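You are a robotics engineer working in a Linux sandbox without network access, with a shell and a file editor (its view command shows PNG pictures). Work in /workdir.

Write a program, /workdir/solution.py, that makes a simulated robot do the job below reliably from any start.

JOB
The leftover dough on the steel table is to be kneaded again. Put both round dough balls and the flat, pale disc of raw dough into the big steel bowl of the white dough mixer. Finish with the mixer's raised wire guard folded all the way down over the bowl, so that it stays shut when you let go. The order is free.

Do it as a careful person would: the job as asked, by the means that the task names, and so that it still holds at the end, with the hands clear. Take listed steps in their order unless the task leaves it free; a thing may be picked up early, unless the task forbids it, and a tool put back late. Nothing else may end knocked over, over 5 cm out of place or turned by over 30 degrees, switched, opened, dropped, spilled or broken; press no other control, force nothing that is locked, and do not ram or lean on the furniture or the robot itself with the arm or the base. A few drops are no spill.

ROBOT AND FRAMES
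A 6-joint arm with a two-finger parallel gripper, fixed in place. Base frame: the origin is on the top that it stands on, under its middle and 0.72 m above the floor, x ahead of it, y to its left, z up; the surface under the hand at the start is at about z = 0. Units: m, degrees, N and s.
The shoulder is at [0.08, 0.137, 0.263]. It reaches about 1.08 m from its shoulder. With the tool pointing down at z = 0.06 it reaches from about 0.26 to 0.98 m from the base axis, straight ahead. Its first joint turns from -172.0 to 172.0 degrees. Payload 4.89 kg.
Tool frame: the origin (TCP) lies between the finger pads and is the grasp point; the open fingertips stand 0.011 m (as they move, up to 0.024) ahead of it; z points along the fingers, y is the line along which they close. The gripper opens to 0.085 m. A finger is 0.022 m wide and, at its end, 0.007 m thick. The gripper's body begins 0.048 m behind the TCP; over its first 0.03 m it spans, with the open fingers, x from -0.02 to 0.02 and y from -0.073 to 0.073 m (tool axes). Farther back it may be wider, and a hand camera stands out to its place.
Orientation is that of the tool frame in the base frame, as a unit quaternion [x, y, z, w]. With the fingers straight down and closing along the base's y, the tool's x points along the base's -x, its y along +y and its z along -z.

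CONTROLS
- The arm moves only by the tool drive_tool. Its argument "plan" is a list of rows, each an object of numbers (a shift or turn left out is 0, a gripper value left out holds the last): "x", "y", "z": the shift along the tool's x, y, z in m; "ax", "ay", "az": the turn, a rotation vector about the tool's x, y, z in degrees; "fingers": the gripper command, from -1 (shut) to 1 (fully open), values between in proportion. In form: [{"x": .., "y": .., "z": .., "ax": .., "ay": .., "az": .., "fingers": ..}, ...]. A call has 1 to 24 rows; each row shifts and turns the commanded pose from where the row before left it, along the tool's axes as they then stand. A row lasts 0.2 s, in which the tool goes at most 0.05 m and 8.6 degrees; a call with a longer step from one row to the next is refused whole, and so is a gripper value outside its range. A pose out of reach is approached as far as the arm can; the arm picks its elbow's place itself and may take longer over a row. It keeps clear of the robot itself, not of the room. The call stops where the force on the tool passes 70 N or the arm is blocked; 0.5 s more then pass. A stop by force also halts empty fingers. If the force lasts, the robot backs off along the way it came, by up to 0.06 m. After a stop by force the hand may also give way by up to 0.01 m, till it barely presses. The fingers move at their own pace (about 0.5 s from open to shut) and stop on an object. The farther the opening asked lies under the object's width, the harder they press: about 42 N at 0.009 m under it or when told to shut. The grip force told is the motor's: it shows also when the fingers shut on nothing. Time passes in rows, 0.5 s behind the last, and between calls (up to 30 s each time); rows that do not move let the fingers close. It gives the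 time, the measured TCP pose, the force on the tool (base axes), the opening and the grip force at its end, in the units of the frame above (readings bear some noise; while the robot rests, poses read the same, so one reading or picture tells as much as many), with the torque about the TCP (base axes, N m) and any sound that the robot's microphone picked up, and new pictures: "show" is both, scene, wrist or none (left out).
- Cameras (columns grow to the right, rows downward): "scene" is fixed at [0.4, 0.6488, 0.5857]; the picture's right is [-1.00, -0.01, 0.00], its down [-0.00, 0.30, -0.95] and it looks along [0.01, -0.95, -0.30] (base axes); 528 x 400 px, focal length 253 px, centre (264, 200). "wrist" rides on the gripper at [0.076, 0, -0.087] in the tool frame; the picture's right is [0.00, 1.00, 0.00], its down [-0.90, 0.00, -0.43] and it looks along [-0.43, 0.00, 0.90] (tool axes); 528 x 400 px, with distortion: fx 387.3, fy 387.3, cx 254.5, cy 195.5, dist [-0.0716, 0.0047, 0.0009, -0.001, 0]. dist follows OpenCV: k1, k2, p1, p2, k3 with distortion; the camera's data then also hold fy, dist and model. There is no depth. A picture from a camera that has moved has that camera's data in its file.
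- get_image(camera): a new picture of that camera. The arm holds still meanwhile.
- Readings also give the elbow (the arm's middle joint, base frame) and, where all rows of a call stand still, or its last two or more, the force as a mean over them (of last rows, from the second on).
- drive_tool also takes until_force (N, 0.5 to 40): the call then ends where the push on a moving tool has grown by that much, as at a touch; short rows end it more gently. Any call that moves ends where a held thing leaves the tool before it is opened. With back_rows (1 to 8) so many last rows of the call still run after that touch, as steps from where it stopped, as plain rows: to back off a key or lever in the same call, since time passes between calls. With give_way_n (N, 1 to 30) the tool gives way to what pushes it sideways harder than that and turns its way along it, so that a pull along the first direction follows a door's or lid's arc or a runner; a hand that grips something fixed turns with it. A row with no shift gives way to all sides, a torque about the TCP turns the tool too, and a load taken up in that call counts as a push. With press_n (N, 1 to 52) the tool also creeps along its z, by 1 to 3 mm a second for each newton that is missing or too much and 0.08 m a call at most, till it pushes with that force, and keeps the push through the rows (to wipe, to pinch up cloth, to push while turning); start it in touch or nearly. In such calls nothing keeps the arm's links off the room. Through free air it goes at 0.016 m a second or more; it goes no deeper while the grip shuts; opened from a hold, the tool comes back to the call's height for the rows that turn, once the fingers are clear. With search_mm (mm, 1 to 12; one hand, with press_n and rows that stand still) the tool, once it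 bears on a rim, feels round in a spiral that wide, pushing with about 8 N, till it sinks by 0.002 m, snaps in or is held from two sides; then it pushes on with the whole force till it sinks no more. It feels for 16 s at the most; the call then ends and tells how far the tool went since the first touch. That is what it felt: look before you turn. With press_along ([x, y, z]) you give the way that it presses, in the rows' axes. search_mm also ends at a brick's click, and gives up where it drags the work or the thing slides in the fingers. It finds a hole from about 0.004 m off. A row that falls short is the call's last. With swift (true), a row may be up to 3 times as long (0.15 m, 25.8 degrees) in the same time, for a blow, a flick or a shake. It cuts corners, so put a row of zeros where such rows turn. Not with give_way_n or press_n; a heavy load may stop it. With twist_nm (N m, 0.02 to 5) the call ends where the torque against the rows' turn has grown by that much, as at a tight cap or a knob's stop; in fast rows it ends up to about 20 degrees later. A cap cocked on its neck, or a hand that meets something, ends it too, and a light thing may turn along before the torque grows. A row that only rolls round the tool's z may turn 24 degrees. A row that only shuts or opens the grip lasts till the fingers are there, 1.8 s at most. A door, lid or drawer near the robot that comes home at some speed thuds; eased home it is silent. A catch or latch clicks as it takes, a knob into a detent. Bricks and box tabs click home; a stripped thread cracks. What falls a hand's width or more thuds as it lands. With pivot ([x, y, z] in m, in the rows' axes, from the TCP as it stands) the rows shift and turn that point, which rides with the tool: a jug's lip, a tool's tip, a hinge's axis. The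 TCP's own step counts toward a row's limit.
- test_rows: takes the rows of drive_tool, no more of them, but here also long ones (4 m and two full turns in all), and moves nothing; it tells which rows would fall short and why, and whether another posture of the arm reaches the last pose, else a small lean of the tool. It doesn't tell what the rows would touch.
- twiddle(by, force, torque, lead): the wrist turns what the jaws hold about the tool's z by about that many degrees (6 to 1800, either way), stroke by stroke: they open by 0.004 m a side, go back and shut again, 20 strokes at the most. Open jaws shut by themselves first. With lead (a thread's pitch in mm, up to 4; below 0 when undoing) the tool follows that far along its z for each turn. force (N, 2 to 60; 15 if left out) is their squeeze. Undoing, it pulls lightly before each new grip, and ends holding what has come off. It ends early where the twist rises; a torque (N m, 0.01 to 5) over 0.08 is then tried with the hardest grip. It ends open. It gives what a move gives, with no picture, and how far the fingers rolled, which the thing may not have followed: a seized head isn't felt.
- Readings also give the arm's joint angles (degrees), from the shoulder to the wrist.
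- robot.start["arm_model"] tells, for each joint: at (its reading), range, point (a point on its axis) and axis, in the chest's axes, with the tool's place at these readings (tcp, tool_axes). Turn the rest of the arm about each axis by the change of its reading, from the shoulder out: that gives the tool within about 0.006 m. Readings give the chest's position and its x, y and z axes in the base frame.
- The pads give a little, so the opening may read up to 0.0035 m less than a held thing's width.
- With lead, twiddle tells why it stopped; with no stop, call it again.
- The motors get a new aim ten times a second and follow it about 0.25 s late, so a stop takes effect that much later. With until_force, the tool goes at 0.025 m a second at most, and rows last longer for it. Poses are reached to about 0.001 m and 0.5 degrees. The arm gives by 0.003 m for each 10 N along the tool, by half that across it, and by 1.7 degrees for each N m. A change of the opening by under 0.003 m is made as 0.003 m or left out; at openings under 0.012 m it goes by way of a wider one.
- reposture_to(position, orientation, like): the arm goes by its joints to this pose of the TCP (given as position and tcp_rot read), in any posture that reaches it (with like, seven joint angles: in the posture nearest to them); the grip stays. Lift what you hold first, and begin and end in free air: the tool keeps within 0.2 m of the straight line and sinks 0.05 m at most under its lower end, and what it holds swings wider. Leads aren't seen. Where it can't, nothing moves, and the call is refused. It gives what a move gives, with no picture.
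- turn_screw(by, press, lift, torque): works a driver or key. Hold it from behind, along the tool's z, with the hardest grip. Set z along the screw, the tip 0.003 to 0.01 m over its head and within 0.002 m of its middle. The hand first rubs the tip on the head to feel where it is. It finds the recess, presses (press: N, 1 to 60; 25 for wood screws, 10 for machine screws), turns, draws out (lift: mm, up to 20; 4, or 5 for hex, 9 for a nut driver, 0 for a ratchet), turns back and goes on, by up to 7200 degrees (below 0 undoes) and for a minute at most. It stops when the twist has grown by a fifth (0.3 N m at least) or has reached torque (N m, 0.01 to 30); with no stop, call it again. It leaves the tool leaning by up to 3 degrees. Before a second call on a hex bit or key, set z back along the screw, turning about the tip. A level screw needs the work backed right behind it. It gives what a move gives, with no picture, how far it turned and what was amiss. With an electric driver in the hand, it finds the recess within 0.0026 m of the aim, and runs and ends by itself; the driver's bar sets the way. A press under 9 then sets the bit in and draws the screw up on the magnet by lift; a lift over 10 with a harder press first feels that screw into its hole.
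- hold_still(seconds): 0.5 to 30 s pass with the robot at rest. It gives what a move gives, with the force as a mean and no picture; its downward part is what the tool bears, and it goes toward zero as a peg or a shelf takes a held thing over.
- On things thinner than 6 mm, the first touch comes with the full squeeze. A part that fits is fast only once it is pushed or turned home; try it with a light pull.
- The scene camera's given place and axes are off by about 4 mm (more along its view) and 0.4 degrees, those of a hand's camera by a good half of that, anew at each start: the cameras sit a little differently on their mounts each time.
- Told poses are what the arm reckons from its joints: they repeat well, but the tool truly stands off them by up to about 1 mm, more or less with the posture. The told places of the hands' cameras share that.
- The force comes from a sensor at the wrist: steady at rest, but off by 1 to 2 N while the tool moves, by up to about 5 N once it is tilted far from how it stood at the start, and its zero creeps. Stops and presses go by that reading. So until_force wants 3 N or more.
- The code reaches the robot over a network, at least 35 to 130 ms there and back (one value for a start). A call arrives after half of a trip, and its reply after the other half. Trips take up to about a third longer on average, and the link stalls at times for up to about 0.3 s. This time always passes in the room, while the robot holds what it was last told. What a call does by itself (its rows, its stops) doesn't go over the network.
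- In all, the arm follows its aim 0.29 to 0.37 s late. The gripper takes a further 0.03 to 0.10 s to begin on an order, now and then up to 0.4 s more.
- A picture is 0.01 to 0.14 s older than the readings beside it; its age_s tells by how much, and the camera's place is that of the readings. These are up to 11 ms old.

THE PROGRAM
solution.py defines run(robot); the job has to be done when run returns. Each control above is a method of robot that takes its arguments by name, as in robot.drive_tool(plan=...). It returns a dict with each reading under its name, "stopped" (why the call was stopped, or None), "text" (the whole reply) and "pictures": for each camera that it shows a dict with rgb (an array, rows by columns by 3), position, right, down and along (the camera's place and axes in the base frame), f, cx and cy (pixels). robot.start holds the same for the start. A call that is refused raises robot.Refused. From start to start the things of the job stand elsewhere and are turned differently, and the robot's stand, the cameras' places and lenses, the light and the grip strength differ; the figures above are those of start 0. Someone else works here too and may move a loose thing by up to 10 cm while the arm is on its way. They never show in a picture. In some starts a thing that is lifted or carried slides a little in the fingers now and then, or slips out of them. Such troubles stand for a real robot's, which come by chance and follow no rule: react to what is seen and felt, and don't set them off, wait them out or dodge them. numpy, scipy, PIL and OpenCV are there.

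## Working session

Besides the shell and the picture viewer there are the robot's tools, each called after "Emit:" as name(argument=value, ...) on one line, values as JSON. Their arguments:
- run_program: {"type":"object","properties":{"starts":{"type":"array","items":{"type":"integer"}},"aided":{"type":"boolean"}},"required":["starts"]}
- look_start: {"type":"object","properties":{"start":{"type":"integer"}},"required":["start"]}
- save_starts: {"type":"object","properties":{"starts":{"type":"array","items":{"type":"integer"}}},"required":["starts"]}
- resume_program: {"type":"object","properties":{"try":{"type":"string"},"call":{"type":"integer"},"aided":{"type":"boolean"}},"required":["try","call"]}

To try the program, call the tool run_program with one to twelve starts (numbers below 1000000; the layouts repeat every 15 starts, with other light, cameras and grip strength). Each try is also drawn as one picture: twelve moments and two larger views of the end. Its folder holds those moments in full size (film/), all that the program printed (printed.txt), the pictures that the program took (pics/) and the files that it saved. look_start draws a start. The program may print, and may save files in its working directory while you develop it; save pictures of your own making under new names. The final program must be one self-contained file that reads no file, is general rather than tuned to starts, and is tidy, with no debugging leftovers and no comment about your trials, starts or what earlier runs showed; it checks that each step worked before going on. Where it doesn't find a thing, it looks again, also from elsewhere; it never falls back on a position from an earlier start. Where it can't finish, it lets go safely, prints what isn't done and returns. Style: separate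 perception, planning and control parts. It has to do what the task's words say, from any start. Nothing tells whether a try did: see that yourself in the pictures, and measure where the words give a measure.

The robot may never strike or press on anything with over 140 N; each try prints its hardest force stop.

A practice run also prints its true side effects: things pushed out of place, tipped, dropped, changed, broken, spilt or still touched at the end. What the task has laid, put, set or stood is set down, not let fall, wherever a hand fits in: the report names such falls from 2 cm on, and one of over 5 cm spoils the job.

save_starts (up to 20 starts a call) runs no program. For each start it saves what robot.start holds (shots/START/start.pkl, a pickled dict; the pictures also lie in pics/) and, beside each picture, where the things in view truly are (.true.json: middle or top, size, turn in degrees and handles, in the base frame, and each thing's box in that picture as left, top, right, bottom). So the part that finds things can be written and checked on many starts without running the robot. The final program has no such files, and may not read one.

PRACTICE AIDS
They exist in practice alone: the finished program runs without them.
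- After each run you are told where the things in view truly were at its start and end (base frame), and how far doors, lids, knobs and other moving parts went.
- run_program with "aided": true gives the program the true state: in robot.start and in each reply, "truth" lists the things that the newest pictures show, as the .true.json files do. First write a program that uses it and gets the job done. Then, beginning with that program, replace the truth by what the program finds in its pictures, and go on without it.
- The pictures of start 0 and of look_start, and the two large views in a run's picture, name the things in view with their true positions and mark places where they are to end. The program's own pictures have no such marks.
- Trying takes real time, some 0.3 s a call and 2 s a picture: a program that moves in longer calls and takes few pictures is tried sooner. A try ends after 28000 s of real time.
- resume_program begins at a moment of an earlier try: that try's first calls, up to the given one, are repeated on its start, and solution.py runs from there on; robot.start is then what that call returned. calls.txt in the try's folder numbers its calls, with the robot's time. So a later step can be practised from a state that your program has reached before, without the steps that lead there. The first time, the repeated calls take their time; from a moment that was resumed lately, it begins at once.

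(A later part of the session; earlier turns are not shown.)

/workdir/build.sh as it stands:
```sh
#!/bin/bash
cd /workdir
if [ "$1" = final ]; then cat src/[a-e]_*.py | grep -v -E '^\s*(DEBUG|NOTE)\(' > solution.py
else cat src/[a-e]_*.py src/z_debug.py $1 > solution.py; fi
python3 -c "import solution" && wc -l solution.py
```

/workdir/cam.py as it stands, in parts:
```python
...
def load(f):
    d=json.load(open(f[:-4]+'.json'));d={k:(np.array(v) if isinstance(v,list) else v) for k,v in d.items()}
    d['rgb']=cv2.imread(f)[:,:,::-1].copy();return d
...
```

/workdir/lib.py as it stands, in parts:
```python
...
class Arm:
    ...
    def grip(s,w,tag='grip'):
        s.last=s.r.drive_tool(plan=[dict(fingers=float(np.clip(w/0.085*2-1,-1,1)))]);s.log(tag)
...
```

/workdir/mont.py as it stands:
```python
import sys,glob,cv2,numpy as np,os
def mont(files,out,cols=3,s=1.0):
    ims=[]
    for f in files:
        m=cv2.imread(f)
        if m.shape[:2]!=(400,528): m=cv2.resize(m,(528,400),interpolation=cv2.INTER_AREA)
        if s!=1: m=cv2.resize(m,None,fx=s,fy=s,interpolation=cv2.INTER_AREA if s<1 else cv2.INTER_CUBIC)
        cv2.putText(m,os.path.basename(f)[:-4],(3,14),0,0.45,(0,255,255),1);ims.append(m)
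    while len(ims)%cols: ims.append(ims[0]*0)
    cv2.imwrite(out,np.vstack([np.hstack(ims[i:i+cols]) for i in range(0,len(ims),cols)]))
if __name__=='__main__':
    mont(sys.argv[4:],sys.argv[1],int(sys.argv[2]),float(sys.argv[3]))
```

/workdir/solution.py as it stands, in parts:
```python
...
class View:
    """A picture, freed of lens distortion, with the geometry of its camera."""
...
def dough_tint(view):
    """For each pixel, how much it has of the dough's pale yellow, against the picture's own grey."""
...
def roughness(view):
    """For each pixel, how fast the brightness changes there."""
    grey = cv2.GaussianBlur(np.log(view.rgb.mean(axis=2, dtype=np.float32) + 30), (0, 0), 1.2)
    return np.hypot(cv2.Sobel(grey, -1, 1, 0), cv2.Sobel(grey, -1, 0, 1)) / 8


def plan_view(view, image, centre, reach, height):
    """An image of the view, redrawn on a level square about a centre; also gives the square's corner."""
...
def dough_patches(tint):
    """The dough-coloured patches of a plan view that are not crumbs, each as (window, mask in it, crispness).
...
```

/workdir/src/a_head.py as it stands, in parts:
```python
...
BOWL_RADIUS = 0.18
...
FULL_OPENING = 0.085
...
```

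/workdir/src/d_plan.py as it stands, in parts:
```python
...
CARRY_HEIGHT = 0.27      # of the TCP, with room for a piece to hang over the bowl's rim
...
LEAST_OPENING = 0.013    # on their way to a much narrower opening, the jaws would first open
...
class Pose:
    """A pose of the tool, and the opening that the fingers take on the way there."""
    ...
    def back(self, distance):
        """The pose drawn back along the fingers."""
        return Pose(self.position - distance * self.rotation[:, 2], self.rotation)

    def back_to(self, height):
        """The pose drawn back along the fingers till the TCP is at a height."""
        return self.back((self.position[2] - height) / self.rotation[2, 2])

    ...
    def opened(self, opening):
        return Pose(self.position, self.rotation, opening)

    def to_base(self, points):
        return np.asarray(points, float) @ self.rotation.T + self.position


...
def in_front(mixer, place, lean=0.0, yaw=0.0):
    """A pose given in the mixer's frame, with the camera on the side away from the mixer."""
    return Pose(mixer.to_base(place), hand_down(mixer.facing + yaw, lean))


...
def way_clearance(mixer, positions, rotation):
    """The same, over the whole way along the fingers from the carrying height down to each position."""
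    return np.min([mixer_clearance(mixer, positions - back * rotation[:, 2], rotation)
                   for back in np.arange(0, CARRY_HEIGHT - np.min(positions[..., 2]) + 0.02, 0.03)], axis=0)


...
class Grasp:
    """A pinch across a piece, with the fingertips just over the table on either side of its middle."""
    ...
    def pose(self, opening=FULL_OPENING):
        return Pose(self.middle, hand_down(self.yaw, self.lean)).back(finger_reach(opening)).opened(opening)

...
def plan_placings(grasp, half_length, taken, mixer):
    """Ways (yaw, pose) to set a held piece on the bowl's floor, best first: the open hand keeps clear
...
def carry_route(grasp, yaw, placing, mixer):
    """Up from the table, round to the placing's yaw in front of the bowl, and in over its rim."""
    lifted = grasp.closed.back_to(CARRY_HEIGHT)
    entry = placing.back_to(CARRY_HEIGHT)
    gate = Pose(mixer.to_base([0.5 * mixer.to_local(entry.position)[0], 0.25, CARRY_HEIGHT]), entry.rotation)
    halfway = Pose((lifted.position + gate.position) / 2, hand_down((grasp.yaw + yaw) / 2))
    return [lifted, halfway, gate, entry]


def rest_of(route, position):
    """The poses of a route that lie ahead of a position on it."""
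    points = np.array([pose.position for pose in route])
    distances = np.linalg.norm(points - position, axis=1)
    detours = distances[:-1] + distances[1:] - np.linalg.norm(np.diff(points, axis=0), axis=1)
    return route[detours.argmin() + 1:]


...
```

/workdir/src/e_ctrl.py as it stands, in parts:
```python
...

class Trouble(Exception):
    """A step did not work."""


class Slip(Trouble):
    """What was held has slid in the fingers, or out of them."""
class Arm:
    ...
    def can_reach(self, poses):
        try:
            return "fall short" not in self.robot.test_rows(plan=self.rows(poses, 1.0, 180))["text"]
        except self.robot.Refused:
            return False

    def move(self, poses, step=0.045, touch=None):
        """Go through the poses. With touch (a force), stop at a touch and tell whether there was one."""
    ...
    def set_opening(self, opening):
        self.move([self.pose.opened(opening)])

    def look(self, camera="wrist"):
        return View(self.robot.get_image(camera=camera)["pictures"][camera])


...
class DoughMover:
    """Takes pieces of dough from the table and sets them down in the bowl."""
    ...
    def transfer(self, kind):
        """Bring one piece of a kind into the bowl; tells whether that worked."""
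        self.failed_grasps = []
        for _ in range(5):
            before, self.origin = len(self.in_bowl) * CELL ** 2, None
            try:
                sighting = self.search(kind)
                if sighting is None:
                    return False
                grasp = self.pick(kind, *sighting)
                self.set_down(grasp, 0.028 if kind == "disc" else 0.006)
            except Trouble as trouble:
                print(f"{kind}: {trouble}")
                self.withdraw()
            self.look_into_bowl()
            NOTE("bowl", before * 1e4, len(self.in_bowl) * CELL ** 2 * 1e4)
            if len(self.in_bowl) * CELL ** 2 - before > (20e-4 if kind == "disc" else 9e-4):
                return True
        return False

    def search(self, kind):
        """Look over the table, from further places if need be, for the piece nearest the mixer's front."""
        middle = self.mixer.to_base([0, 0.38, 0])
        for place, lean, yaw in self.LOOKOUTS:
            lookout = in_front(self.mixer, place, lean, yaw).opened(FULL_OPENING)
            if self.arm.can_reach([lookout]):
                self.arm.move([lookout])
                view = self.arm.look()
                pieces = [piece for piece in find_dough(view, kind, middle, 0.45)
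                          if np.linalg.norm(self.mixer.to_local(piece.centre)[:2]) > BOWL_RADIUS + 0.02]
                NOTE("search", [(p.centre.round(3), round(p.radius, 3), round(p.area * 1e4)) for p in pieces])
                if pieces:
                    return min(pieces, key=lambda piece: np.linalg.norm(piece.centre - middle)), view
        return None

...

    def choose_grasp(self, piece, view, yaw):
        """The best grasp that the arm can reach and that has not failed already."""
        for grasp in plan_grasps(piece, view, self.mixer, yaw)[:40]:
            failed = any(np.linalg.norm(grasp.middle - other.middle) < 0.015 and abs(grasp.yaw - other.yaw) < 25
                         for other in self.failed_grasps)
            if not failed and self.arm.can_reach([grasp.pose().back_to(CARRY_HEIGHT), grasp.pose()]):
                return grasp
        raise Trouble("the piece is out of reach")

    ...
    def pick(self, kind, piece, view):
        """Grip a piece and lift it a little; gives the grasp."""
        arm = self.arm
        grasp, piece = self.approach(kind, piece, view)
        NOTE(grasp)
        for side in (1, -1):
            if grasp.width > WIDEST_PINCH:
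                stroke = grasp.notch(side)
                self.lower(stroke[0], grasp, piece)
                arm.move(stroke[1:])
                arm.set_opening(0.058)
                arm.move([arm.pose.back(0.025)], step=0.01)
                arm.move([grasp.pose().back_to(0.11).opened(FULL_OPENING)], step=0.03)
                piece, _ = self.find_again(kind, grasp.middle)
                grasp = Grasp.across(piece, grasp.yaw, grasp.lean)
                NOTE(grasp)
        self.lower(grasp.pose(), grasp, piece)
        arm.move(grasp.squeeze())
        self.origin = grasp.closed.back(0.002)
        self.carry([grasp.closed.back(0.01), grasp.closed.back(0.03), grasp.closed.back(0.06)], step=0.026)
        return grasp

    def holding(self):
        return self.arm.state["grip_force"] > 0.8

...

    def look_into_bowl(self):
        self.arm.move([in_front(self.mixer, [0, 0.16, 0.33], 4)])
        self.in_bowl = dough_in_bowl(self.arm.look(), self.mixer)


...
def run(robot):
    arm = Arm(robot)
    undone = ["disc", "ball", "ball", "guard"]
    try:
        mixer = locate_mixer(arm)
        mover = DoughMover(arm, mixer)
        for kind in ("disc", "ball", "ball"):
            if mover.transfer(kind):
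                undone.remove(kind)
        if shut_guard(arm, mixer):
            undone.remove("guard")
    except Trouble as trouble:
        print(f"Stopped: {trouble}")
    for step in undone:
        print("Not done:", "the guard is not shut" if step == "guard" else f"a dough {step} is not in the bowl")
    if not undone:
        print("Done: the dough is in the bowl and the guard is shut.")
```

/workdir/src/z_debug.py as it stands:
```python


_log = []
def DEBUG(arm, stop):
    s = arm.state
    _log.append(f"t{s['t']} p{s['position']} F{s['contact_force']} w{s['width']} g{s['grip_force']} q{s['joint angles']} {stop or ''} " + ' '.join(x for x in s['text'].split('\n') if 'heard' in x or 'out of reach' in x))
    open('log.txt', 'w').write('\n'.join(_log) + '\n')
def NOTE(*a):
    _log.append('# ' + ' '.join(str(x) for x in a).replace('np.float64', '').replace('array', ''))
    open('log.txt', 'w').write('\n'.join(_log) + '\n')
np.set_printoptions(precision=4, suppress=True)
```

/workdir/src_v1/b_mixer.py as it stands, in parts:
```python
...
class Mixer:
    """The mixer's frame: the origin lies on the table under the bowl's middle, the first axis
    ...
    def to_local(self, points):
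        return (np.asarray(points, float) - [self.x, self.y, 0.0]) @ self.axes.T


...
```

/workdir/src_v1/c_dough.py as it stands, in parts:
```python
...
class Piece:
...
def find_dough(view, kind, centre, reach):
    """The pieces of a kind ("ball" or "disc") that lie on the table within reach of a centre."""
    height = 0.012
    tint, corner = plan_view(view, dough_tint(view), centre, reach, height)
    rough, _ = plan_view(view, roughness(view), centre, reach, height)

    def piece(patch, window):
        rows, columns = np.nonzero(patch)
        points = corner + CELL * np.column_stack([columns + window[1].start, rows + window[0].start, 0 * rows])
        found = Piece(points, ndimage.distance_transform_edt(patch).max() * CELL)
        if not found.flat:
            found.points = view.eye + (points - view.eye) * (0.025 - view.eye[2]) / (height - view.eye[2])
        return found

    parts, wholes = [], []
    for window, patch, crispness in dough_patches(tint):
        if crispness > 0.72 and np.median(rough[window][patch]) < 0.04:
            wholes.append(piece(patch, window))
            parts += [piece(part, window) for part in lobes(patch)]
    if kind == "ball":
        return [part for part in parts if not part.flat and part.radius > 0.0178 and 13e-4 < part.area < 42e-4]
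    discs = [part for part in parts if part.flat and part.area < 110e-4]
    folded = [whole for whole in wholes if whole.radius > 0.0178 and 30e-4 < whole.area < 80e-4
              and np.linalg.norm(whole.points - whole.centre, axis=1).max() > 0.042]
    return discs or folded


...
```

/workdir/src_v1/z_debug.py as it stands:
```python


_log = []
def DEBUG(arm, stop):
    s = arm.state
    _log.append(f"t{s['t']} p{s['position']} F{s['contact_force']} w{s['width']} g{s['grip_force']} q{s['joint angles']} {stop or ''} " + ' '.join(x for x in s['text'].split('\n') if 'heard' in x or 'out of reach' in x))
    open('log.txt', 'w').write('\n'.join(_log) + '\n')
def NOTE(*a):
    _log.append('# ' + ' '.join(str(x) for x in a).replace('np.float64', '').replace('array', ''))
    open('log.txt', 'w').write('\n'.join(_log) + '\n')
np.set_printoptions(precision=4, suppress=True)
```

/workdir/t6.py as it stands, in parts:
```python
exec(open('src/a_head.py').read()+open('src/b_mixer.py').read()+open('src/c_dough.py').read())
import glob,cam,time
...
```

View /workdir/v/a.png

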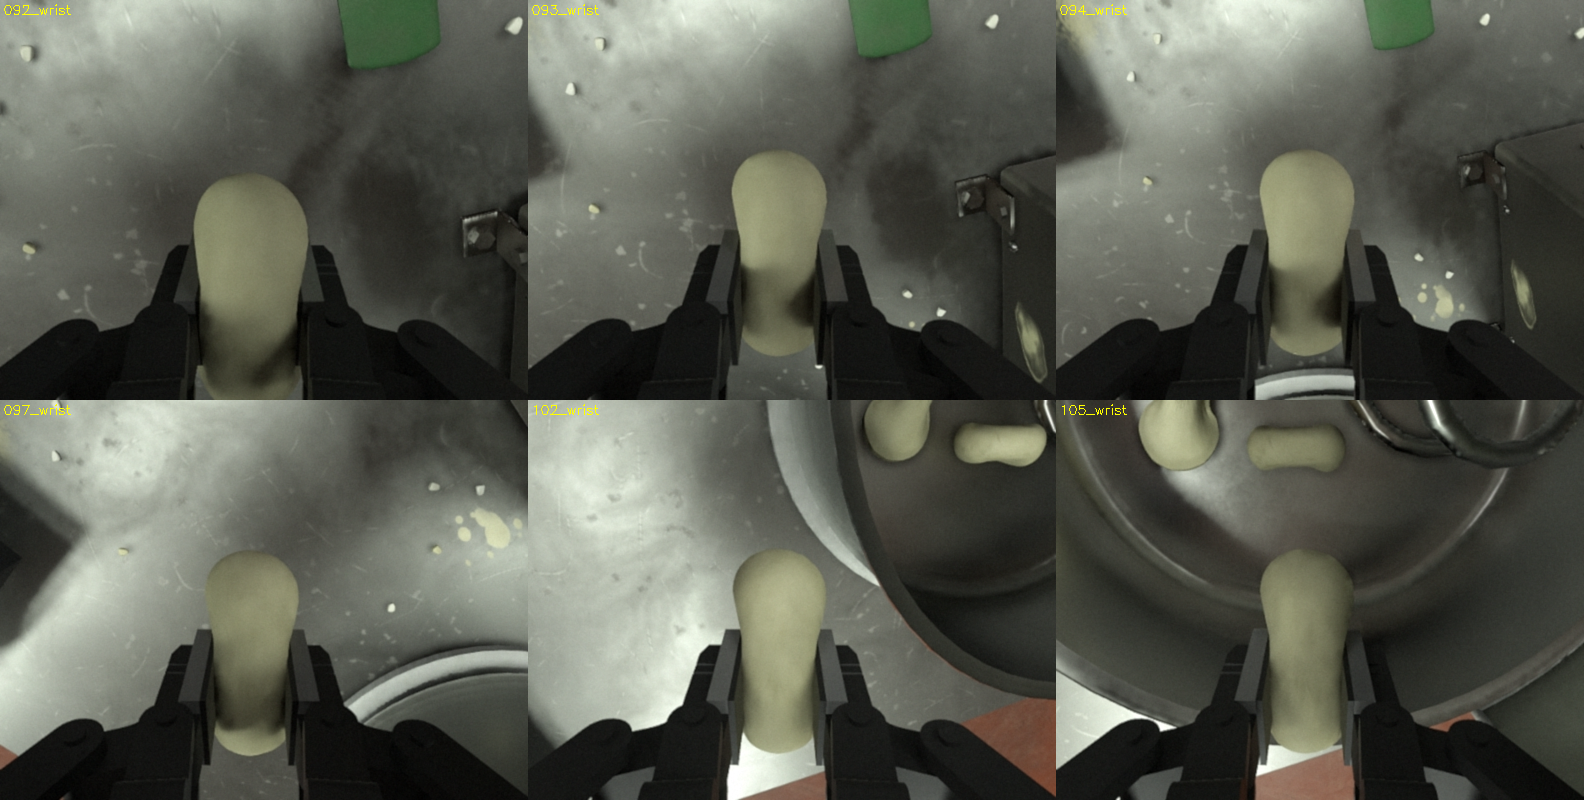

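```bash
cd /workdir && ./build.sh && cat > t9.py <<'EOF'
import glob, sys, numpy as np, json
from cam import load
import solution as S
rows = []
for f in sorted(glob.glob('runs/016_*/pics/*_wrist.png') + glob.glob('runs/024_*/pics/*_wrist.png') + glob.glob('runs/015_*/pics/*_wrist.png')):
    p = load(f)
    if p['along'][2] > -0.75 or p['position'][1] < -0.45 or p['position'][2] < 0.17 or f.endswith('000_wrist.png'): continue
    v = S.View(p)
    centre = np.array([0.24, -0.36, 0]); reach = 0.45
    tint, corner = S.plan_view(v, S.dough_tint(v), centre, reach, 0.012)
    rough, _ = S.plan_view(v, S.roughness(v), centre, reach, 0.012)
    for w, patch, crisp in S.dough_patches(tint):
        r, c = np.nonzero(patch)
        pt = corner + 0.001 * np.array([c.mean() + w[1].start, r.mean() + w[0].start, 0])
        if np.hypot(pt[0] - 0.24, pt[1] + 0.73) < 0.23: continue
        rows.append((f[5:18] + f[-13:-10], round(p['position'][2], 2), pt[:2].round(2), round(patch.sum() / 100, 1), round(S.ndimage.distance_transform_edt(patch).max(), 1), round(crisp, 2), round(float(np.percentile(rough[w][patch], 25)), 3), round(float(np.percentile(tint[w][patch], 70)), 3)))
known = np.array([[0.326, -0.402], [0.359, -0.242], [0.165, -0.369], [0.326, -0.352], [0.359, -0.192], [0.165, -0.319], [0.284, -0.358]])
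isreal = lambda r: np.linalg.norm(known - r[2], axis=1).min() < 0.025 and r[3] < 90
real = [r for r in rows if isreal(r)]
fake = [r for r in rows if not isreal(r) and not (r[1] < 0.25 and r[3] > 90)]
key = lambda r: r[5] + 2 * r[7]
print('real, lowest'); [print(*r, round(key(r), 2)) for r in sorted(real, key=key)[:8]]
print('real, least crisp'); [print(*r, round(key(r), 2)) for r in sorted(real, key=lambda r: r[5])[:8]]
print('real, roughest'); [print(*r, round(key(r), 2)) for r in sorted(real, key=lambda r: -r[6])[:6]]
print('fake, highest'); [print(*r, round(key(r), 2)) for r in sorted(fake, key=key)[::-1][:25]]
EOF
python3 t9.py
```

```text
911 solution.py
real, lowest
016_start101/027 0.2 [ 0.31 -0.36] 8.4 10.0 0.7 0.009 0.171 1.04
016_start112/017 0.2 [ 0.31 -0.41] 9.1 10.8 0.75 0.006 0.184 1.12
015_start12/p019 0.2 [ 0.31 -0.41] 7.8 9.5 0.74 0.008 0.19 1.12
016_start107/017 0.2 [ 0.31 -0.41] 7.8 9.5 0.74 0.009 0.19 1.12
016_start106/017 0.2 [ 0.31 -0.41] 8.8 10.2 0.74 0.007 0.191 1.12
024_start106/017 0.2 [ 0.31 -0.41] 9.1 10.8 0.75 0.007 0.19 1.13
016_start111/017 0.2 [ 0.31 -0.4 ] 7.4 9.2 0.75 0.009 0.192 1.13
016_start111/027 0.2 [ 0.31 -0.4 ] 8.8 10.2 0.76 0.009 0.188 1.14
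real, least crisp
016_start101/027 0.2 [ 0.31 -0.36] 8.4 10.0 0.7 0.009 0.171 1.04
024_start108/027 0.2 [ 0.31 -0.41] 7.4 9.2 0.73 0.009 0.206 1.14
015_start12/p019 0.2 [ 0.31 -0.41] 7.8 9.5 0.74 0.008 0.19 1.12
016_start106/017 0.2 [ 0.31 -0.41] 8.8 10.2 0.74 0.007 0.191 1.12
016_start106/027 0.2 [ 0.31 -0.41] 9.4 10.8 0.74 0.008 0.2 1.14
016_start107/017 0.2 [ 0.31 -0.41] 7.8 9.5 0.74 0.009 0.19 1.12
016_start108/017 0.2 [ 0.31 -0.41] 7.7 9.5 0.75 0.009 0.194 1.14
016_start111/017 0.2 [ 0.31 -0.4 ] 7.4 9.2 0.75 0.009 0.192 1.13
real, roughest
024_start108/103 0.61 [ 0.28 -0.36] 20.8 17.0 0.83 0.02 0.193 1.22
024_start108/109 0.64 [ 0.29 -0.36] 21.7 17.1 0.82 0.02 0.192 1.2
024_start108/100 0.59 [ 0.29 -0.36] 21.9 17.3 0.83 0.019 0.209 1.25
024_start108/106 0.65 [ 0.28 -0.36] 20.6 17.1 0.81 0.019 0.213 1.24
024_start108/113 0.64 [ 0.29 -0.36] 19.8 16.6 0.82 0.018 0.189 1.2
016_start106/098 0.59 [ 0.36 -0.24] 21.6 20.0 0.84 0.014 0.214 1.27
fake, highest
024_start108/109 0.64 [ 0.61 -0.75] 134.3 49.4 0.89 0.033 0.172 1.23
016_start102/049 0.39 [ 0.55 -0.48] 18.2 13.6 0.7 0.021 0.144 0.99
024_start108/049 0.59 [ 0.18 -0.1 ] 23.5 18.0 0.62 0.009 0.165 0.95
024_start107/075 0.59 [ 0.18 -0.1 ] 23.6 18.0 0.63 0.009 0.16 0.95
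015_start0/pi051 0.59 [ 0.18 -0.1 ] 22.6 17.5 0.61 0.008 0.17 0.95
015_start0/pi050 0.59 [ 0.18 -0.1 ] 22.5 17.7 0.61 0.008 0.17 0.95
015_start0/pi012 0.59 [ 0.18 -0.1 ] 23.0 17.9 0.61 0.009 0.17 0.95
024_start108/075 0.59 [ 0.18 -0.1 ] 23.3 18.0 0.62 0.009 0.164 0.95
024_start108/106 0.65 [ 0.45 -0.5 ] 7.7 11.0 0.64 0.007 0.153 0.95
016_start112/077 0.59 [ 0.18 -0.1 ] 23.5 18.0 0.62 0.009 0.162 0.94
016_start103/011 0.59 [ 0.18 -0.1 ] 23.2 18.0 0.61 0.008 0.167 0.94
015_start0/pi080 0.59 [ 0.18 -0.1 ] 23.2 18.0 0.6 0.008 0.172 0.94
024_start102/052 0.39 [ 0.55 -0.48] 18.4 13.9 0.65 0.022 0.146 0.94
016_start112/049 0.59 [ 0.18 -0.1 ] 22.4 17.0 0.61 0.008 0.166 0.94
016_start107/049 0.59 [ 0.18 -0.1 ] 23.4 18.0 0.61 0.009 0.165 0.94
024_start110/011 0.59 [ 0.18 -0.1 ] 23.1 17.7 0.62 0.009 0.159 0.94
024_start108/100 0.59 [ 0.18 -0.1 ] 23.3 17.9 0.62 0.01 0.159 0.94
024_start107/049 0.59 [ 0.18 -0.1 ] 23.5 17.5 0.61 0.009 0.164 0.94
016_start108/076 0.59 [ 0.18 -0.1 ] 23.3 17.7 0.62 0.011 0.159 0.94
015_start0/pi079 0.59 [ 0.18 -0.1 ] 23.3 18.0 0.6 0.008 0.169 0.94
016_start112/011 0.59 [ 0.18 -0.1 ] 23.2 17.9 0.6 0.008 0.168 0.94
016_start106/098 0.59 [ 0.18 -0.1 ] 22.2 17.5 0.61 0.008 0.163 0.94
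024_start105/049 0.59 [ 0.18 -0.1 ] 23.1 18.0 0.62 0.009 0.157 0.93
016_start103/077 0.59 [ 0.18 -0.1 ] 23.0 17.7 0.61 0.008 0.162 0.93
016_start103/049 0.59 [ 0.18 -0.1 ] 23.5 18.0 0.61 0.008 0.162 0.93
```

```bash
cd /workdir && python3 - <<'EOF'
def sub(path, old, new):
    s = open(path).read()
    assert s.count(old) == 1, (path, old, s.count(old))
    open(path, 'w').write(s.replace(old, new))

c = 'src/c_dough.py'
sub(c, 'np.median(rough[window][patch]) < 0.04:', 'np.percentile(rough[window][patch], 25) < 0.028:')
sub(c, 'if not part.flat and part.radius > 0.0178 and 13e-4 < part.area < 42e-4]', 'if not part.flat and part.radius > 0.01 and 12e-4 < part.area < 45e-4]')
sub(c, '''that lie on the table within reach of a centre."""''', '''that lie on the table within reach of a centre,
    be they still round or squeezed by an earlier grip."""''')

d = 'src/d_plan.py'
sub(d, '''    """Up from the table, round to the placing's yaw in front of the bowl, and in over its rim."""''', '''    """Up from the table, and round to the placing's yaw in front of the bowl."""''')
sub(d, 'return [lifted, halfway, gate, entry]', 'return [lifted, halfway, gate]')

e = 'src/e_ctrl.py'
s = open(e).read()
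a, b = s.index('    def holding(self):'), s.index('    def look_into_bowl')
s = s[:a] + '''    def grips_with(self, force):
        return self.arm.state["grip_force"] > force

    def tighten(self):
        self.arm.set_opening(max(self.arm.state["width"] - 0.004, LEAST_OPENING))
        if not self.grips_with(LOOSE_GRIP):
            raise Slip("the piece slipped out of the fingers")

    def check_grip(self):
        """See that the piece sits firmly between the fingers, gripping it tighter if need be."""
        if not self.grips_with(FIRM_GRIP):
            self.tighten()
            if not self.grips_with(0.7 * FIRM_GRIP):
                raise Trouble("the piece sits loosely in the fingers")

    def carry(self, poses, step):
        """Move with a piece; where it slides on the way, grip it tighter and go on."""
        for _ in range(3):
            route = [self.arm.pose] + poses
            try:
                self.arm.move(poses, step)
                return
            except Slip:
                poses = rest_of(route, self.arm.pose.position)
                self.tighten()
        raise Trouble("the piece keeps sliding in the fingers")

    def bring_to_bowl(self, grasp, half_length):
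        """Carry the held piece to a free place on the bowl's floor."""
        for yaw, placing in plan_placings(grasp, half_length, self.in_bowl, self.mixer)[:25]:
            route = carry_route(grasp, yaw, placing, self.mixer)
            if self.arm.can_reach(route + [placing.back_to(CARRY_HEIGHT), placing]):
                NOTE("place", yaw, self.mixer.to_local(placing.position), placing.rotation[:, 2])
                self.carry(route, step=0.035)
                self.check_grip()
                self.set_down(placing)
                return
        raise Trouble("no place in the bowl is in reach")

    def set_down(self, placing):
        """From the carrying height, lower the held piece till it bears, and leave it there."""
        arm = self.arm
        self.carry([placing.back_to(CARRY_HEIGHT), placing.back(0.03)], step=0.035)
        with suppress(Slip):
            arm.move([placing], step=0.005, touch=8)
        arm.set_opening(FULL_OPENING)
        arm.move([arm.pose.back(0.035)], step=0.009)
        arm.move([placing.back_to(CARRY_HEIGHT)], step=0.035)

    def withdraw(self):
        """After trouble: put a piece that is still held back where it lay, and raise the open hand."""
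        arm = self.arm
        if self.origin is not None and self.grips_with(LOOSE_GRIP):
            with suppress(Trouble):
                self.carry([arm.pose.back_to(CARRY_HEIGHT)], step=0.035)
                self.set_down(self.origin)
        arm.set_opening(FULL_OPENING)
        if arm.pose.position[2] < CARRY_HEIGHT:
            arm.move([arm.pose.back_to(CARRY_HEIGHT)], step=0.025)

''' + s[b:]
open(e, 'w').write(s)
sub(e, 'self.set_down(grasp, 0.028 if kind == "disc" else 0.006)', 'self.bring_to_bowl(grasp, 0.028 if kind == "disc" else 0.014)')
sub(e, '''step=0.026)
        return grasp''', '''step=0.026)
        self.check_grip()
        return grasp''')
sub(e, '''class Trouble(Exception):''', '''LOOSE_GRIP = 0.8         # with less grip force than this, there is no dough between the fingers
FIRM_GRIP = 2.0


class Trouble(Exception):''')
sub(e, '''        for kind in ("disc", "ball", "ball"):
            if mover.transfer(kind):''', '''        for kind in 2 * ("disc", "ball", "ball"):       # what fails gets a second turn
            if kind in undone and mover.transfer(kind):''')
s = open(e).read()
a, b = s.index('    def search(self, kind):'), s.index('    def choose_grasp')
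s = s[:a] + '''    def spot(self, kind, near, reach):
        """Take a picture; gives the piece outside the bowl that is nearest a point, with the view, or None."""
        view = self.arm.look()
        pieces = [piece for piece in find_dough(view, kind, near, reach)
                  if np.linalg.norm(self.mixer.to_local(piece.centre)[:2]) > BOWL_RADIUS + 0.02]
        NOTE("spot", [(p.centre.round(3), round(p.radius, 3), round(p.area * 1e4)) for p in pieces])
        return (min(pieces, key=lambda piece: np.linalg.norm(piece.centre - near)), view) if pieces else None

    def search(self, kind):
        """Look over the table, from further places if need be, for the piece nearest the mixer's front."""
        for place, lean, yaw in self.LOOKOUTS:
            lookout = in_front(self.mixer, place, lean, yaw).opened(FULL_OPENING)
            if self.arm.can_reach([lookout]):
                self.arm.move([lookout])
                sighting = self.spot(kind, self.mixer.to_base([0, 0.38, 0]), 0.45)
                if sighting is not None:
                    return sighting
        return None

    def find_again(self, kind, near):
        """Look for a piece where it was last seen; gives it and the view."""
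        sighting = self.spot(kind, near, 0.2)
        if sighting is None:
            raise Trouble("the piece is no longer where it was")
        return sighting

''' + s[b:]
open(e, 'w').write(s)
EOF
cat > h_drop.py <<'EOF'


# ---- test harness: lets go of each piece once on the way
import os, time
_rng = np.random.default_rng()
_orig = DoughMover.bring_to_bowl
_dropped = []
def _bring(self, grasp, half_length):
    key = len(self.in_bowl) // 1500
    if _dropped.count(key) < DROPS:
        _dropped.append(key)
        yaw, placing = plan_placings(grasp, half_length, self.in_bowl, self.mixer)[0]
        route = carry_route(grasp, yaw, placing, self.mixer)
        gate = route[-1]
        local = self.mixer.to_local(gate.position)
        local[1] = _rng.uniform(*V_RANGE)
        route[-1] = Pose(self.mixer.to_base(local), gate.rotation)
        self.carry(route, step=0.035)
        NOTE("DROP at", local)
        print("DROP at", local.round(3))
        self.arm.set_opening(FULL_OPENING)
        raise Slip("test drop")
    return _orig(self, grasp, half_length)
DoughMover.bring_to_bowl = _bring
DROPS = 1
V_RANGE = (0.235, 0.32)
EOF
./build.sh h_drop.py
python3 - <<'EOF'
import numpy as np, solution as S
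m = S.Mixer(0.24, -0.759, 90)
for v in (0.21, 0.22, 0.23, 0.24, 0.25, 0.27):
    out = []
    for yaw in (90, 45, 0):
        for lean in (0, 12, 24):
            g = S.Grasp(m.to_base([0, v, 0.004]), 0.03, yaw, lean); p = g.pose()
            out.append(round(S.way_clearance(m, p.position, p.rotation)[0], 3))
    print(v, out)
EOF
```

```text
954 solution.py
0.21 [np.float64(-0.035), np.float64(-0.023), np.float64(0.001), np.float64(-0.035), np.float64(-0.022), np.float64(-0.022), np.float64(-0.035), np.float64(-0.034), np.float64(-0.031)]
0.22 [np.float64(-0.026), np.float64(-0.013), np.float64(0.011), np.float64(-0.026), np.float64(-0.022), np.float64(-0.014), np.float64(-0.026), np.float64(-0.024), np.float64(-0.022)]
0.23 [np.float64(-0.024), np.float64(-0.003), np.float64(0.021), np.float64(-0.022), np.float64(-0.015), np.float64(-0.009), np.float64(-0.019), np.float64(-0.022), np.float64(-0.022)]
0.24 [np.float64(-0.017), np.float64(0.007), np.float64(0.031), np.float64(-0.016), np.float64(-0.005), np.float64(0.001), np.float64(-0.022), np.float64(-0.022), np.float64(-0.022)]
0.25 [np.float64(-0.007), np.float64(0.017), np.float64(0.041), np.float64(-0.006), np.float64(0.004), np.float64(0.011), np.float64(-0.022), np.float64(-0.022), np.float64(-0.022)]
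0.27 [np.float64(0.013), np.float64(0.037), np.float64(0.061), np.float64(0.014), np.float64(0.024), np.float64(0.031), np.float64(-0.005), np.float64(-0.005), np.float64(-0.004)]
```

Emit:
run_program(starts=[201,202,203,204], aided=true)

```text
start 201: the program ran to its end; ended at 245 s after 159 calls; force stops 0; side effects: none; picture: runs/026_start201/film.png
truly, at the start (base frame, m): masa ball middle [0.326, -0.402, 0.022]; masa ball middle [0.359, -0.242, 0.02]; raw arepa middle [0.17, -0.369, 0.007]; mixer guard middle [0.237, -0.752, 0.518], turned to 134.5 degrees (shut 0.0, open 134.0)
truly, at the end (base frame, m): mixer guard middle [0.237, -0.717, 0.315], turned to -0.0 degrees (shut 0.0, open 134.0); head lock lever middle [0.496, -0.526, 0.227], turned to 0.0 degrees (shut 0.0, open 90.0); feed tray middle [0.631, -0.447, 0.383], turned -90.0 degrees; grinder pusher middle [0.631, -0.546, 0.481], turned -90.0 degrees
truly, parts that move: mixer guard turns from 0 (shut) to 134 (open) degrees: 134.5 at the start, -0 to 134.5 on the way, -0 at the end; grinder stop button slides from 0 (shut) to 4 (open) mm: -0 at the start, -0 to -0 on the way, -0 at the end; grinder start button slides from 0 (shut) to 4 (open) mm: -0 at the start, -0 to -0 on the way, -0 at the end; head lock lever turns from 0 (shut) to 90 (open) degrees: 0 at the start, 0 to 0 on the way, 0 at the end; mixer bowl turns from 0 (shut) to 360 (open) degrees: 0 at the start, 0 to 0 on the way, 0 at the end; dough spiral turns from 0 (shut) to 360 (open) degrees: 0 at the start, 0 to 0 on the way, 0 at the end; mixer bowl turns from 0 (shut) to 360 (open) degrees: 0 at the start, 0 to 0 on the way, -0 at the end
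DROP at [0.01  0.298 0.27 ]
disc: test drop
DROP at [-0.03   0.315  0.27 ]
ball: test drop
DROP at [0.005 0.301 0.27 ]
ball: test drop
Done: the dough is in the bowl and the guard is shut.

start 202: the program ran to its end; ended at 234 s after 161 calls; force stops 0; side effects: none; picture: runs/026_start202/film.png
truly, at the start (base frame, m): masa ball middle [0.326, -0.402, 0.022]; mixer bowl top [0.24, -0.759, 0.036], turned -90.0 degrees; masa ball middle [0.359, -0.242, 0.02]; raw arepa middle [0.17, -0.369, 0.007]; mixer guard middle [0.237, -0.752, 0.518], turned to 134.5 degrees (shut 0.0, open 134.0)
truly, at the end (base frame, m): mixer guard middle [0.237, -0.717, 0.315], turned to -0.0 degrees (shut 0.0, open 134.0); head lock lever middle [0.496, -0.526, 0.227], turned to 0.0 degrees (shut 0.0, open 90.0); feed tray middle [0.631, -0.447, 0.383], turned -90.0 degrees; grinder pusher middle [0.631, -0.546, 0.481], turned -90.0 degrees
truly, parts that move: mixer guard turns from 0 (shut) to 134 (open) degrees: 134.5 at the start, -0 to 134.5 on the way, -0 at the end; grinder stop button slides from 0 (shut) to 4 (open) mm: -0 at the start, -0 to -0 on the way, -0 at the end; grinder start button slides from 0 (shut) to 4 (open) mm: -0 at the start, -0 to -0 on the way, -0 at the end; head lock lever turns from 0 (shut) to 90 (open) degrees: 0 at the start, 0 to 0 on the way, 0 at the end; mixer bowl turns from 0 (shut) to 360 (open) degrees: 0 at the start, 0 to 0 on the way, 0 at the end; dough spiral turns from 0 (shut) to 360 (open) degrees: 0 at the start, 0 to 0 on the way, 0 at the end; mixer bowl turns from 0 (shut) to 360 (open) degrees: 0 at the start, 0 to 0 on the way, -0 at the end
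DROP at [0.005 0.273 0.27 ]
disc: test drop
DROP at [-0.03  0.26  0.27]
ball: test drop
DROP at [0.045 0.292 0.27 ]
ball: test drop
Done: the dough is in the bowl and the guard is shut.

start 203: the program ran to its end; ended at 320 s after 256 calls; force stops 0; side effects: none; picture: runs/026_start203/film.png
truly, at the start (base frame, m): masa ball middle [0.326, -0.402, 0.022]; masa ball middle [0.359, -0.242, 0.02]; raw arepa middle [0.17, -0.369, 0.007]; mixer guard middle [0.237, -0.752, 0.518], turned to 134.5 degrees (shut 0.0, open 134.0)
truly, at the end (base frame, m): raw arepa middle [0.284, -0.527, 0.011]; mixer guard middle [0.237, -0.717, 0.315], turned to -0.0 degrees (shut 0.0, open 134.0); head lock lever middle [0.496, -0.526, 0.227], turned to 0.0 degrees (shut 0.0, open 90.0); feed tray middle [0.631, -0.447, 0.383], turned -90.0 degrees; grinder pusher middle [0.631, -0.546, 0.481], turned -90.0 degrees
truly, parts that move: mixer guard turns from 0 (shut) to 134 (open) degrees: 134.5 at the start, -0 to 134.5 on the way, -0 at the end; head lock lever turns from 0 (shut) to 90 (open) degrees: 0 at the start, 0 to 0 on the way, 0 at the end; grinder stop button slides from 0 (shut) to 4 (open) mm: -0 at the start, -0 to -0 on the way, -0 at the end; grinder start button slides from 0 (shut) to 4 (open) mm: -0 at the start, -0 to -0 on the way, -0 at the end; mixer bowl turns from 0 (shut) to 360 (open) degrees: 0 at the start, 0 to 0 on the way, 0 at the end; dough spiral turns from 0 (shut) to 360 (open) degrees: 0 at the start, 0 to 0 on the way, 0 at the end; mixer bowl turns from 0 (shut) to 360 (open) degrees: 0 at the start, 0 to 0 on the way, -0 at the end
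DROP at [0.005 0.244 0.27 ]
disc: test drop
disc: the piece is no longer where it was
disc: the piece is no longer where it was
disc: the piece is no longer where it was
disc: the piece is no longer where it was
ball: the piece slipped out of the fingers
DROP at [-0.025  0.236  0.27 ]
ball: test drop
DROP at [0.045 0.237 0.27 ]
disc: test drop
disc: the piece is no longer where it was
disc: the piece is no longer where it was
disc: the piece is no longer where it was
disc: the piece is no longer where it was
Not done: a dough disc is not in the bowl

start 204: the program ran to its end; ended at 268 s after 174 calls; force stops 0; side effects: none; picture: runs/026_start204/film.png
truly, at the start (base frame, m): masa ball middle [0.326, -0.352, 0.022]; masa ball middle [0.359, -0.192, 0.02]; raw arepa middle [0.17, -0.319, 0.007]; mixer guard middle [0.237, -0.702, 0.518], turned to 134.5 degrees (shut 0.0, open 134.0)
truly, at the end (base frame, m): mixer guard middle [0.237, -0.667, 0.315], turned to -0.0 degrees (shut 0.0, open 134.0); head lock lever middle [0.496, -0.476, 0.227], turned to 0.0 degrees (shut 0.0, open 90.0); feed tray middle [0.631, -0.397, 0.383], turned -90.0 degrees; grinder pusher middle [0.631, -0.496, 0.481], turned -90.0 degrees
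truly, parts that move: mixer guard turns from 0 (shut) to 134 (open) degrees: 134.5 at the start, -0 to 134.5 on the way, -0 at the end; head lock lever turns from 0 (shut) to 90 (open) degrees: 0 at the start, 0 to 0 on the way, 0 at the end; grinder stop button slides from 0 (shut) to 4 (open) mm: -0 at the start, -0 to -0 on the way, -0 at the end; grinder start button slides from 0 (shut) to 4 (open) mm: -0 at the start, -0 to -0 on the way, -0 at the end; mixer bowl turns from 0 (shut) to 360 (open) degrees: 0 at the start, 0 to 0 on the way, 0 at the end; dough spiral turns from 0 (shut) to 360 (open) degrees: 0 at the start, 0 to 0 on the way, 0 at the end; mixer bowl turns from 0 (shut) to 360 (open) degrees: 0 at the start, 0 to 0 on the way, -0 at the end; kitchen scale tare button slides from 0 (shut) to 2 (open) mm: -0 at the start, -0 to -0 on the way, -0 at the end
DROP at [0.005 0.307 0.27 ]
disc: test drop
ball: the piece slipped out of the fingers
DROP at [-0.03   0.285  0.27 ]
ball: test drop
DROP at [-0.     0.315  0.27 ]
ball: test drop
Done: the dough is in the bowl and the guard is shut.
```

```bash
cd /workdir && sed -n '24,62p' runs/026_start203/log.txt | cut -c1-200; grep -B3 -A3 "left the tool" runs/026_start20[34]/log.txt | cut -c1-220; ls runs/026_start203/pics/*.png | sed -n '10,22p'
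```

```text
t39.9 p[0.2456, -0.5094, 0.2702] F[-0.5, 0.5, -1.1] w0.022 g2.7 q[-84.2, 9.7, 0.0, 106.0, 115.8, 90.2, -54.1]  
# DROP at [0.005  0.2441 0.27  ]
t41.2 p[0.2455, -0.5095, 0.2698] F[-0.1, 0.7, 0.0] w0.0851 g0.1 q[-84.2, 9.8, 0.0, 105.9, 115.8, 90.3, -54.1]  
t42.1 p[0.2455, -0.5095, 0.2698] F[-0.3, 0.8, 0.2] w0.0851 g0.0 q[-84.2, 9.8, 0.0, 105.9, 115.8, 90.3, -54.1]  
t43.0 p[0.2455, -0.5095, 0.2698] F[-0.4, 0.6, 0.2] w0.0851 g0.1 q[-84.2, 9.8, 0.0, 105.9, 115.8, 90.3, -54.1]  
t45.4 p[0.2395, -0.594, 0.3304] F[-0.1, 0.8, -0.8] w0.0851 g0.0 q[-85.6, 15.3, 0.0, 90.7, 110.0, 90.1, 4.2]  
# bowl 0.0 0.0
t47.8 p[0.2414, -0.3243, 0.4792] F[1.5, 0.0, 0.7] w0.0851 g0.0 q[-83.5, -8.0, 0.0, 89.7, 62.3, 87.8, 6.4]  
# spot [(([ 0.247, -0.5  ,  0.025]), (0.03), 65)]
t50.1 p[0.2192, -0.4421, 0.2998] F[-0.5, 0.7, 0.0] w0.0851 g0.1 q[-90.0, -7.2, 0.0, 122.0, 124.6, 84.0, -29.4]  
# spot []
t51.2 p[0.2191, -0.4421, 0.2996] F[-0.3, 1.0, 0.1] w0.0851 g0.1 q[-90.1, -7.3, 0.0, 122.2, 124.9, 83.9, -29.4]  
t52.8 p[0.2399, -0.5947, 0.3298] F[0.1, 0.3, 0.1] w0.0851 g0.1 q[-85.4, 15.6, 0.0, 90.5, 109.9, 90.6, 4.7]  
# bowl 0.0 0.0
t55.1 p[0.2393, -0.3238, 0.4794] F[0.7, 0.0, 1.8] w0.0851 g0.0 q[-83.7, -8.2, 0.0, 89.8, 62.3, 87.9, 6.1]  
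# spot [(([ 0.247, -0.5  ,  0.025]), (0.03), 65)]
t57.4 p[0.2201, -0.4421, 0.2999] F[-0.6, 0.5, -0.2] w0.0851 g0.0 q[-90.0, -7.1, 0.0, 122.0, 124.6, 83.8, -29.5]  
# spot []
t58.5 p[0.2201, -0.4422, 0.3001] F[-0.6, 0.5, -0.2] w0.0851 g0.0 q[-90.0, -7.2, 0.0, 122.1, 124.8, 83.8, -29.4]  
t60.1 p[0.24, -0.5948, 0.3296] F[-0.3, 0.8, 0.0] w0.0851 g0.1 q[-85.5, 15.6, 0.0, 90.5, 109.9, 90.3, 4.5]  
# bowl 0.0 0.0
t62.4 p[0.2397, -0.3235, 0.4788] F[0.7, -0.4, 1.2] w0.0851 g0.0 q[-83.6, -8.2, 0.0, 89.9, 62.4, 87.9, 6.0]  
# spot [(([ 0.247, -0.5  ,  0.025]), (0.029), 65)]
t64.7 p[0.2195, -0.4432, 0.3] F[-1.3, 0.7, -0.2] w0.0851 g0.0 q[-90.0, -7.1, 0.0, 122.1, 125.0, 84.0, -29.5]  
# spot []
t65.8 p[0.2195, -0.4431, 0.3001] F[-1.3, 0.3, -0.3] w0.0851 g0.0 q[-90.0, -7.2, 0.0, 122.2, 125.2, 84.1, -29.4]  
t67.5 p[0.239, -0.595, 0.3293] F[0.1, 1.5, -0.6] w0.0851 g0.0 q[-85.6, 15.7, 0.0, 90.1, 109.4, 90.3, 4.6]  
# bowl 0.0 0.0
t69.8 p[0.2393, -0.3223, 0.4779] F[0.7, -0.3, 1.4] w0.0851 g0.0 q[-83.8, -8.5, 0.0, 90.3, 62.6, 87.7, 5.7]  
# spot [(([ 0.247, -0.5  ,  0.025]), (0.03), 65)]
t72.1 p[0.2194, -0.4424, 0.2993] F[-0.7, 1.3, 0.2] w0.0851 g0.0 q[-89.9, -7.3, 0.0, 122.3, 125.4, 84.2, -29.3]  
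# spot []
t73.2 p[0.2191, -0.4432, 0.2991] F[-1.0, 0.7, -0.2] w0.0851 g0.0 q[-90.0, -7.2, 0.0, 122.3, 125.5, 84.1, -29.4]  
t74.7 p[0.2398, -0.5947, 0.3304] F[-0.4, 0.6, 0.1] w0.0851 g0.0 q[-85.5, 15.6, 0.0, 90.2, 109.5, 90.5, 4.5]  
# bowl 0.0 0.0
t77.1 p[0.2394, -0.3234, 0.479] F[1.2, -0.3, 1.0] w0.0851 g0.0 q[-83.8, -8.2, 0.0, 89.9, 62.2, 87.7, 5.8]  
# spot [(([ 0.273, -0.516,  0.025]), (0.03), 35), (([ 0.217, -0.483,  0.025]), (0.028), 30), (([ 0.324, -0.4  ,  0.025]), (0.027), 26), (([ 0.357, -0.24 ,  0.025]), (0.027), 25)]
t79.2 p[0.3226, -0.3997, 0.2998] F[-0.1, 1.1, 0.6] w0.0851 g0.1 q[-72.9, -0.5, 0.0, 112.3, 111.5, 90.1, 17.0]  
# spot [(([ 0.275, -0.515,  0.025]), (0.03), 35), (([ 0.222, -0.482,  0.025]), (0.028), 30), (([ 0.324, -0.4  ,  0.025]), (0.028), 26)]
runs/026_start203/log.txt-t116.4 p[0.2077, -0.46, 0.0765] F[-1.1, 0.9, -0.5] w0.0851 g0.0 q[-89.9, 22.6, 0.0, 134.9, 169.3, 86.9, -14.2]  
runs/026_start203/log.txt-t119.8 p[0.2107, -0.472, 0.0162] F[-0.7, 0.7, -0.9] w0.0851 g0.1 q[-89.6, 34.1, 0.0, 132.8, 178.6, 86.9, -14.3]  
runs/026_start203/log.txt-t124.8 p[0.2107, -0.4704, 0.0305] F[-1.1, 1.0, 0.2] w0.0217 g2.7 q[-89.3, 31.5, 0.0, 133.1, 176.2, 87.5, -13.9]  
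runs/026_start203/log.txt:t126.2 p[0.2067, -0.4582, 0.0853] F[-1.3, 0.4, -1.1] w0.0213 g0.0 q[-90.2, 20.9, 0.0, 135.0, 167.3, 86.6, -14.7] stopped in row 4: the held thing left the tool; the commanded pose is now the mea
runs/026_start203/log.txt-t127.2 p[0.2067, -0.4584, 0.0858] F[-1.1, 0.3, -0.7] w0.0171 g0.1 q[-90.2, 20.8, 0.0, 135.0, 167.2, 86.6, -14.7]  
runs/026_start203/log.txt-t128.5 p[0.2067, -0.4584, 0.0858] F[-1.4, 0.1, -0.6] w0.0851 g0.1 q[-90.2, 20.8, 0.0, 135.0, 167.2, 86.6, -14.7]  
runs/026_start203/log.txt-t130.8 p[0.1957, -0.4204, 0.2691] F[-1.5, 0.3, -1.1] w0.0851 g0.0 q[-92.0, -9.4, 0.0, 129.4, 131.3, 86.2, -16.4]  
--
runs/026_start204/log.txt-# Grasp(middle=([ 0.3253, -0.3511,  0.004 ]), width=(0.05396064672080493), yaw=(90.52688833730575), lean=0)
runs/026_start204/log.txt-t94.0 p[0.325, -0.3514, 0.0748] F[-0.1, 0.5, 0.4] w0.0852 g0.0 q[-70.7, 19.0, 0.0, 133.7, 153.0, 90.0, 18.7]  
runs/026_start204/log.txt-t97.2 p[0.325, -0.3516, 0.0146] F[0.1, 0.5, 0.6] w0.0852 g0.1 q[-70.7, 29.5, 0.0, 134.3, 164.1, 90.0, 19.2]  
runs/026_start204/log.txt:t102.7 p[0.3251, -0.3514, 0.0294] F[-0.1, 0.3, 1.6] w0.024 g7.9 q[-70.7, 26.8, 0.0, 134.2, 161.0, 90.0, 18.7] stopped in row 13: the held thing left the tool; the commanded pose is now the measu
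runs/026_start204/log.txt-t104.0 p[0.325, -0.3513, 0.0292] F[0.1, 0.0, -0.1] w0.0852 g0.0 q[-70.7, 26.9, 0.0, 134.2, 161.0, 90.0, 18.7]  
runs/026_start204/log.txt-t106.8 p[0.3248, -0.3509, 0.2706] F[0.4, 0.2, -0.1] w0.0852 g0.0 q[-70.7, -4.4, 0.0, 120.8, 116.4, 90.0, 18.7]  
runs/026_start204/log.txt-t108.6 p[0.2375, -0.5443, 0.3297] F[-0.1, -0.2, 0.4] w0.0852 g0.0 q[-85.4, 9.1, 0.0, 98.3, 111.1, 90.1, 3.9]  
runs/026_start203/pics/031_wrist.png
runs/026_start203/pics/042_wrist.png
runs/026_start203/pics/045_wrist.png
runs/026_start203/pics/048_wrist.png
runs/026_start203/pics/052_wrist.png
runs/026_start203/pics/055_wrist.png
runs/026_start203/pics/059_wrist.png
runs/026_start203/pics/062_wrist.png
runs/026_start203/pics/065_wrist.png
runs/026_start203/pics/069_wrist.png
runs/026_start203/pics/072_wrist.png
runs/026_start203/pics/076_wrist.png
runs/026_start203/pics/079_wrist.png
```

```bash
cd /workdir && python3 mont.py v/a.png 3 1 runs/026_start203/pics/{042,045,048}_wrist.png $(ls runs/026_start203/pics/*.png | tail -8 | head -3); cat > t10.py <<'EOF'
import sys, numpy as np
from cam import load
import solution as S
for f in sys.argv[1:]:
    v = S.View(load(f)); centre = np.array([0.24, -0.48, 0])
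    tint, corner = S.plan_view(v, S.dough_tint(v), centre, 0.2, 0.012)
    rough, _ = S.plan_view(v, S.roughness(v), centre, 0.2, 0.012)
    for w, patch, crisp in S.dough_patches(tint):
        r, c = np.nonzero(patch)
        pt = corner + 0.001 * np.array([c.mean() + w[1].start, r.mean() + w[0].start, 0])
        print(f[-13:], pt.round(3), patch.sum() / 100, S.ndimage.distance_transform_edt(patch).max().round(1), round(crisp, 2), np.percentile(rough[w][patch], 25).round(3))
    import cv2
    cv2.imwrite('v/tint_' + f[-13:], np.clip(tint * 1000, 0, 255).astype(np.uint8))
EOF
python3 t10.py runs/026_start203/pics/{045,048}_wrist.png $(ls runs/026_start203/pics/*.png | tail -8 | head -3)
```

```text
045_wrist.png [ 0.252 -0.633  0.012] 57.54 36.1 0.7 0.004
045_wrist.png [ 0.247 -0.505  0.012] 65.13 29.7 0.88 0.008
045_wrist.png [ 0.326 -0.403  0.012] 25.48 27.3 0.86 0.011
048_wrist.png [ 0.257 -0.643  0.012] 62.31 42.7 0.74 0.005
048_wrist.png [ 0.244 -0.506  0.012] 63.21 28.9 0.92 0.004
048_wrist.png [ 0.327 -0.403  0.012] 28.44 28.4 0.92 0.006
263_wrist.png [ 0.268 -0.631  0.012] 59.47 33.5 0.76 0.003
263_wrist.png [ 0.285 -0.524  0.012] 61.48 29.4 0.86 0.009
266_wrist.png [ 0.253 -0.641  0.012] 70.39 42.0 0.75 0.004
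266_wrist.png [ 0.286 -0.523  0.012] 65.44 30.4 0.9 0.006
269_wrist.png [ 0.235 -0.655  0.012] 56.72 55.1 0.78 0.005
269_wrist.png [ 0.28  -0.525  0.012] 74.83 30.6 0.92 0.005
```

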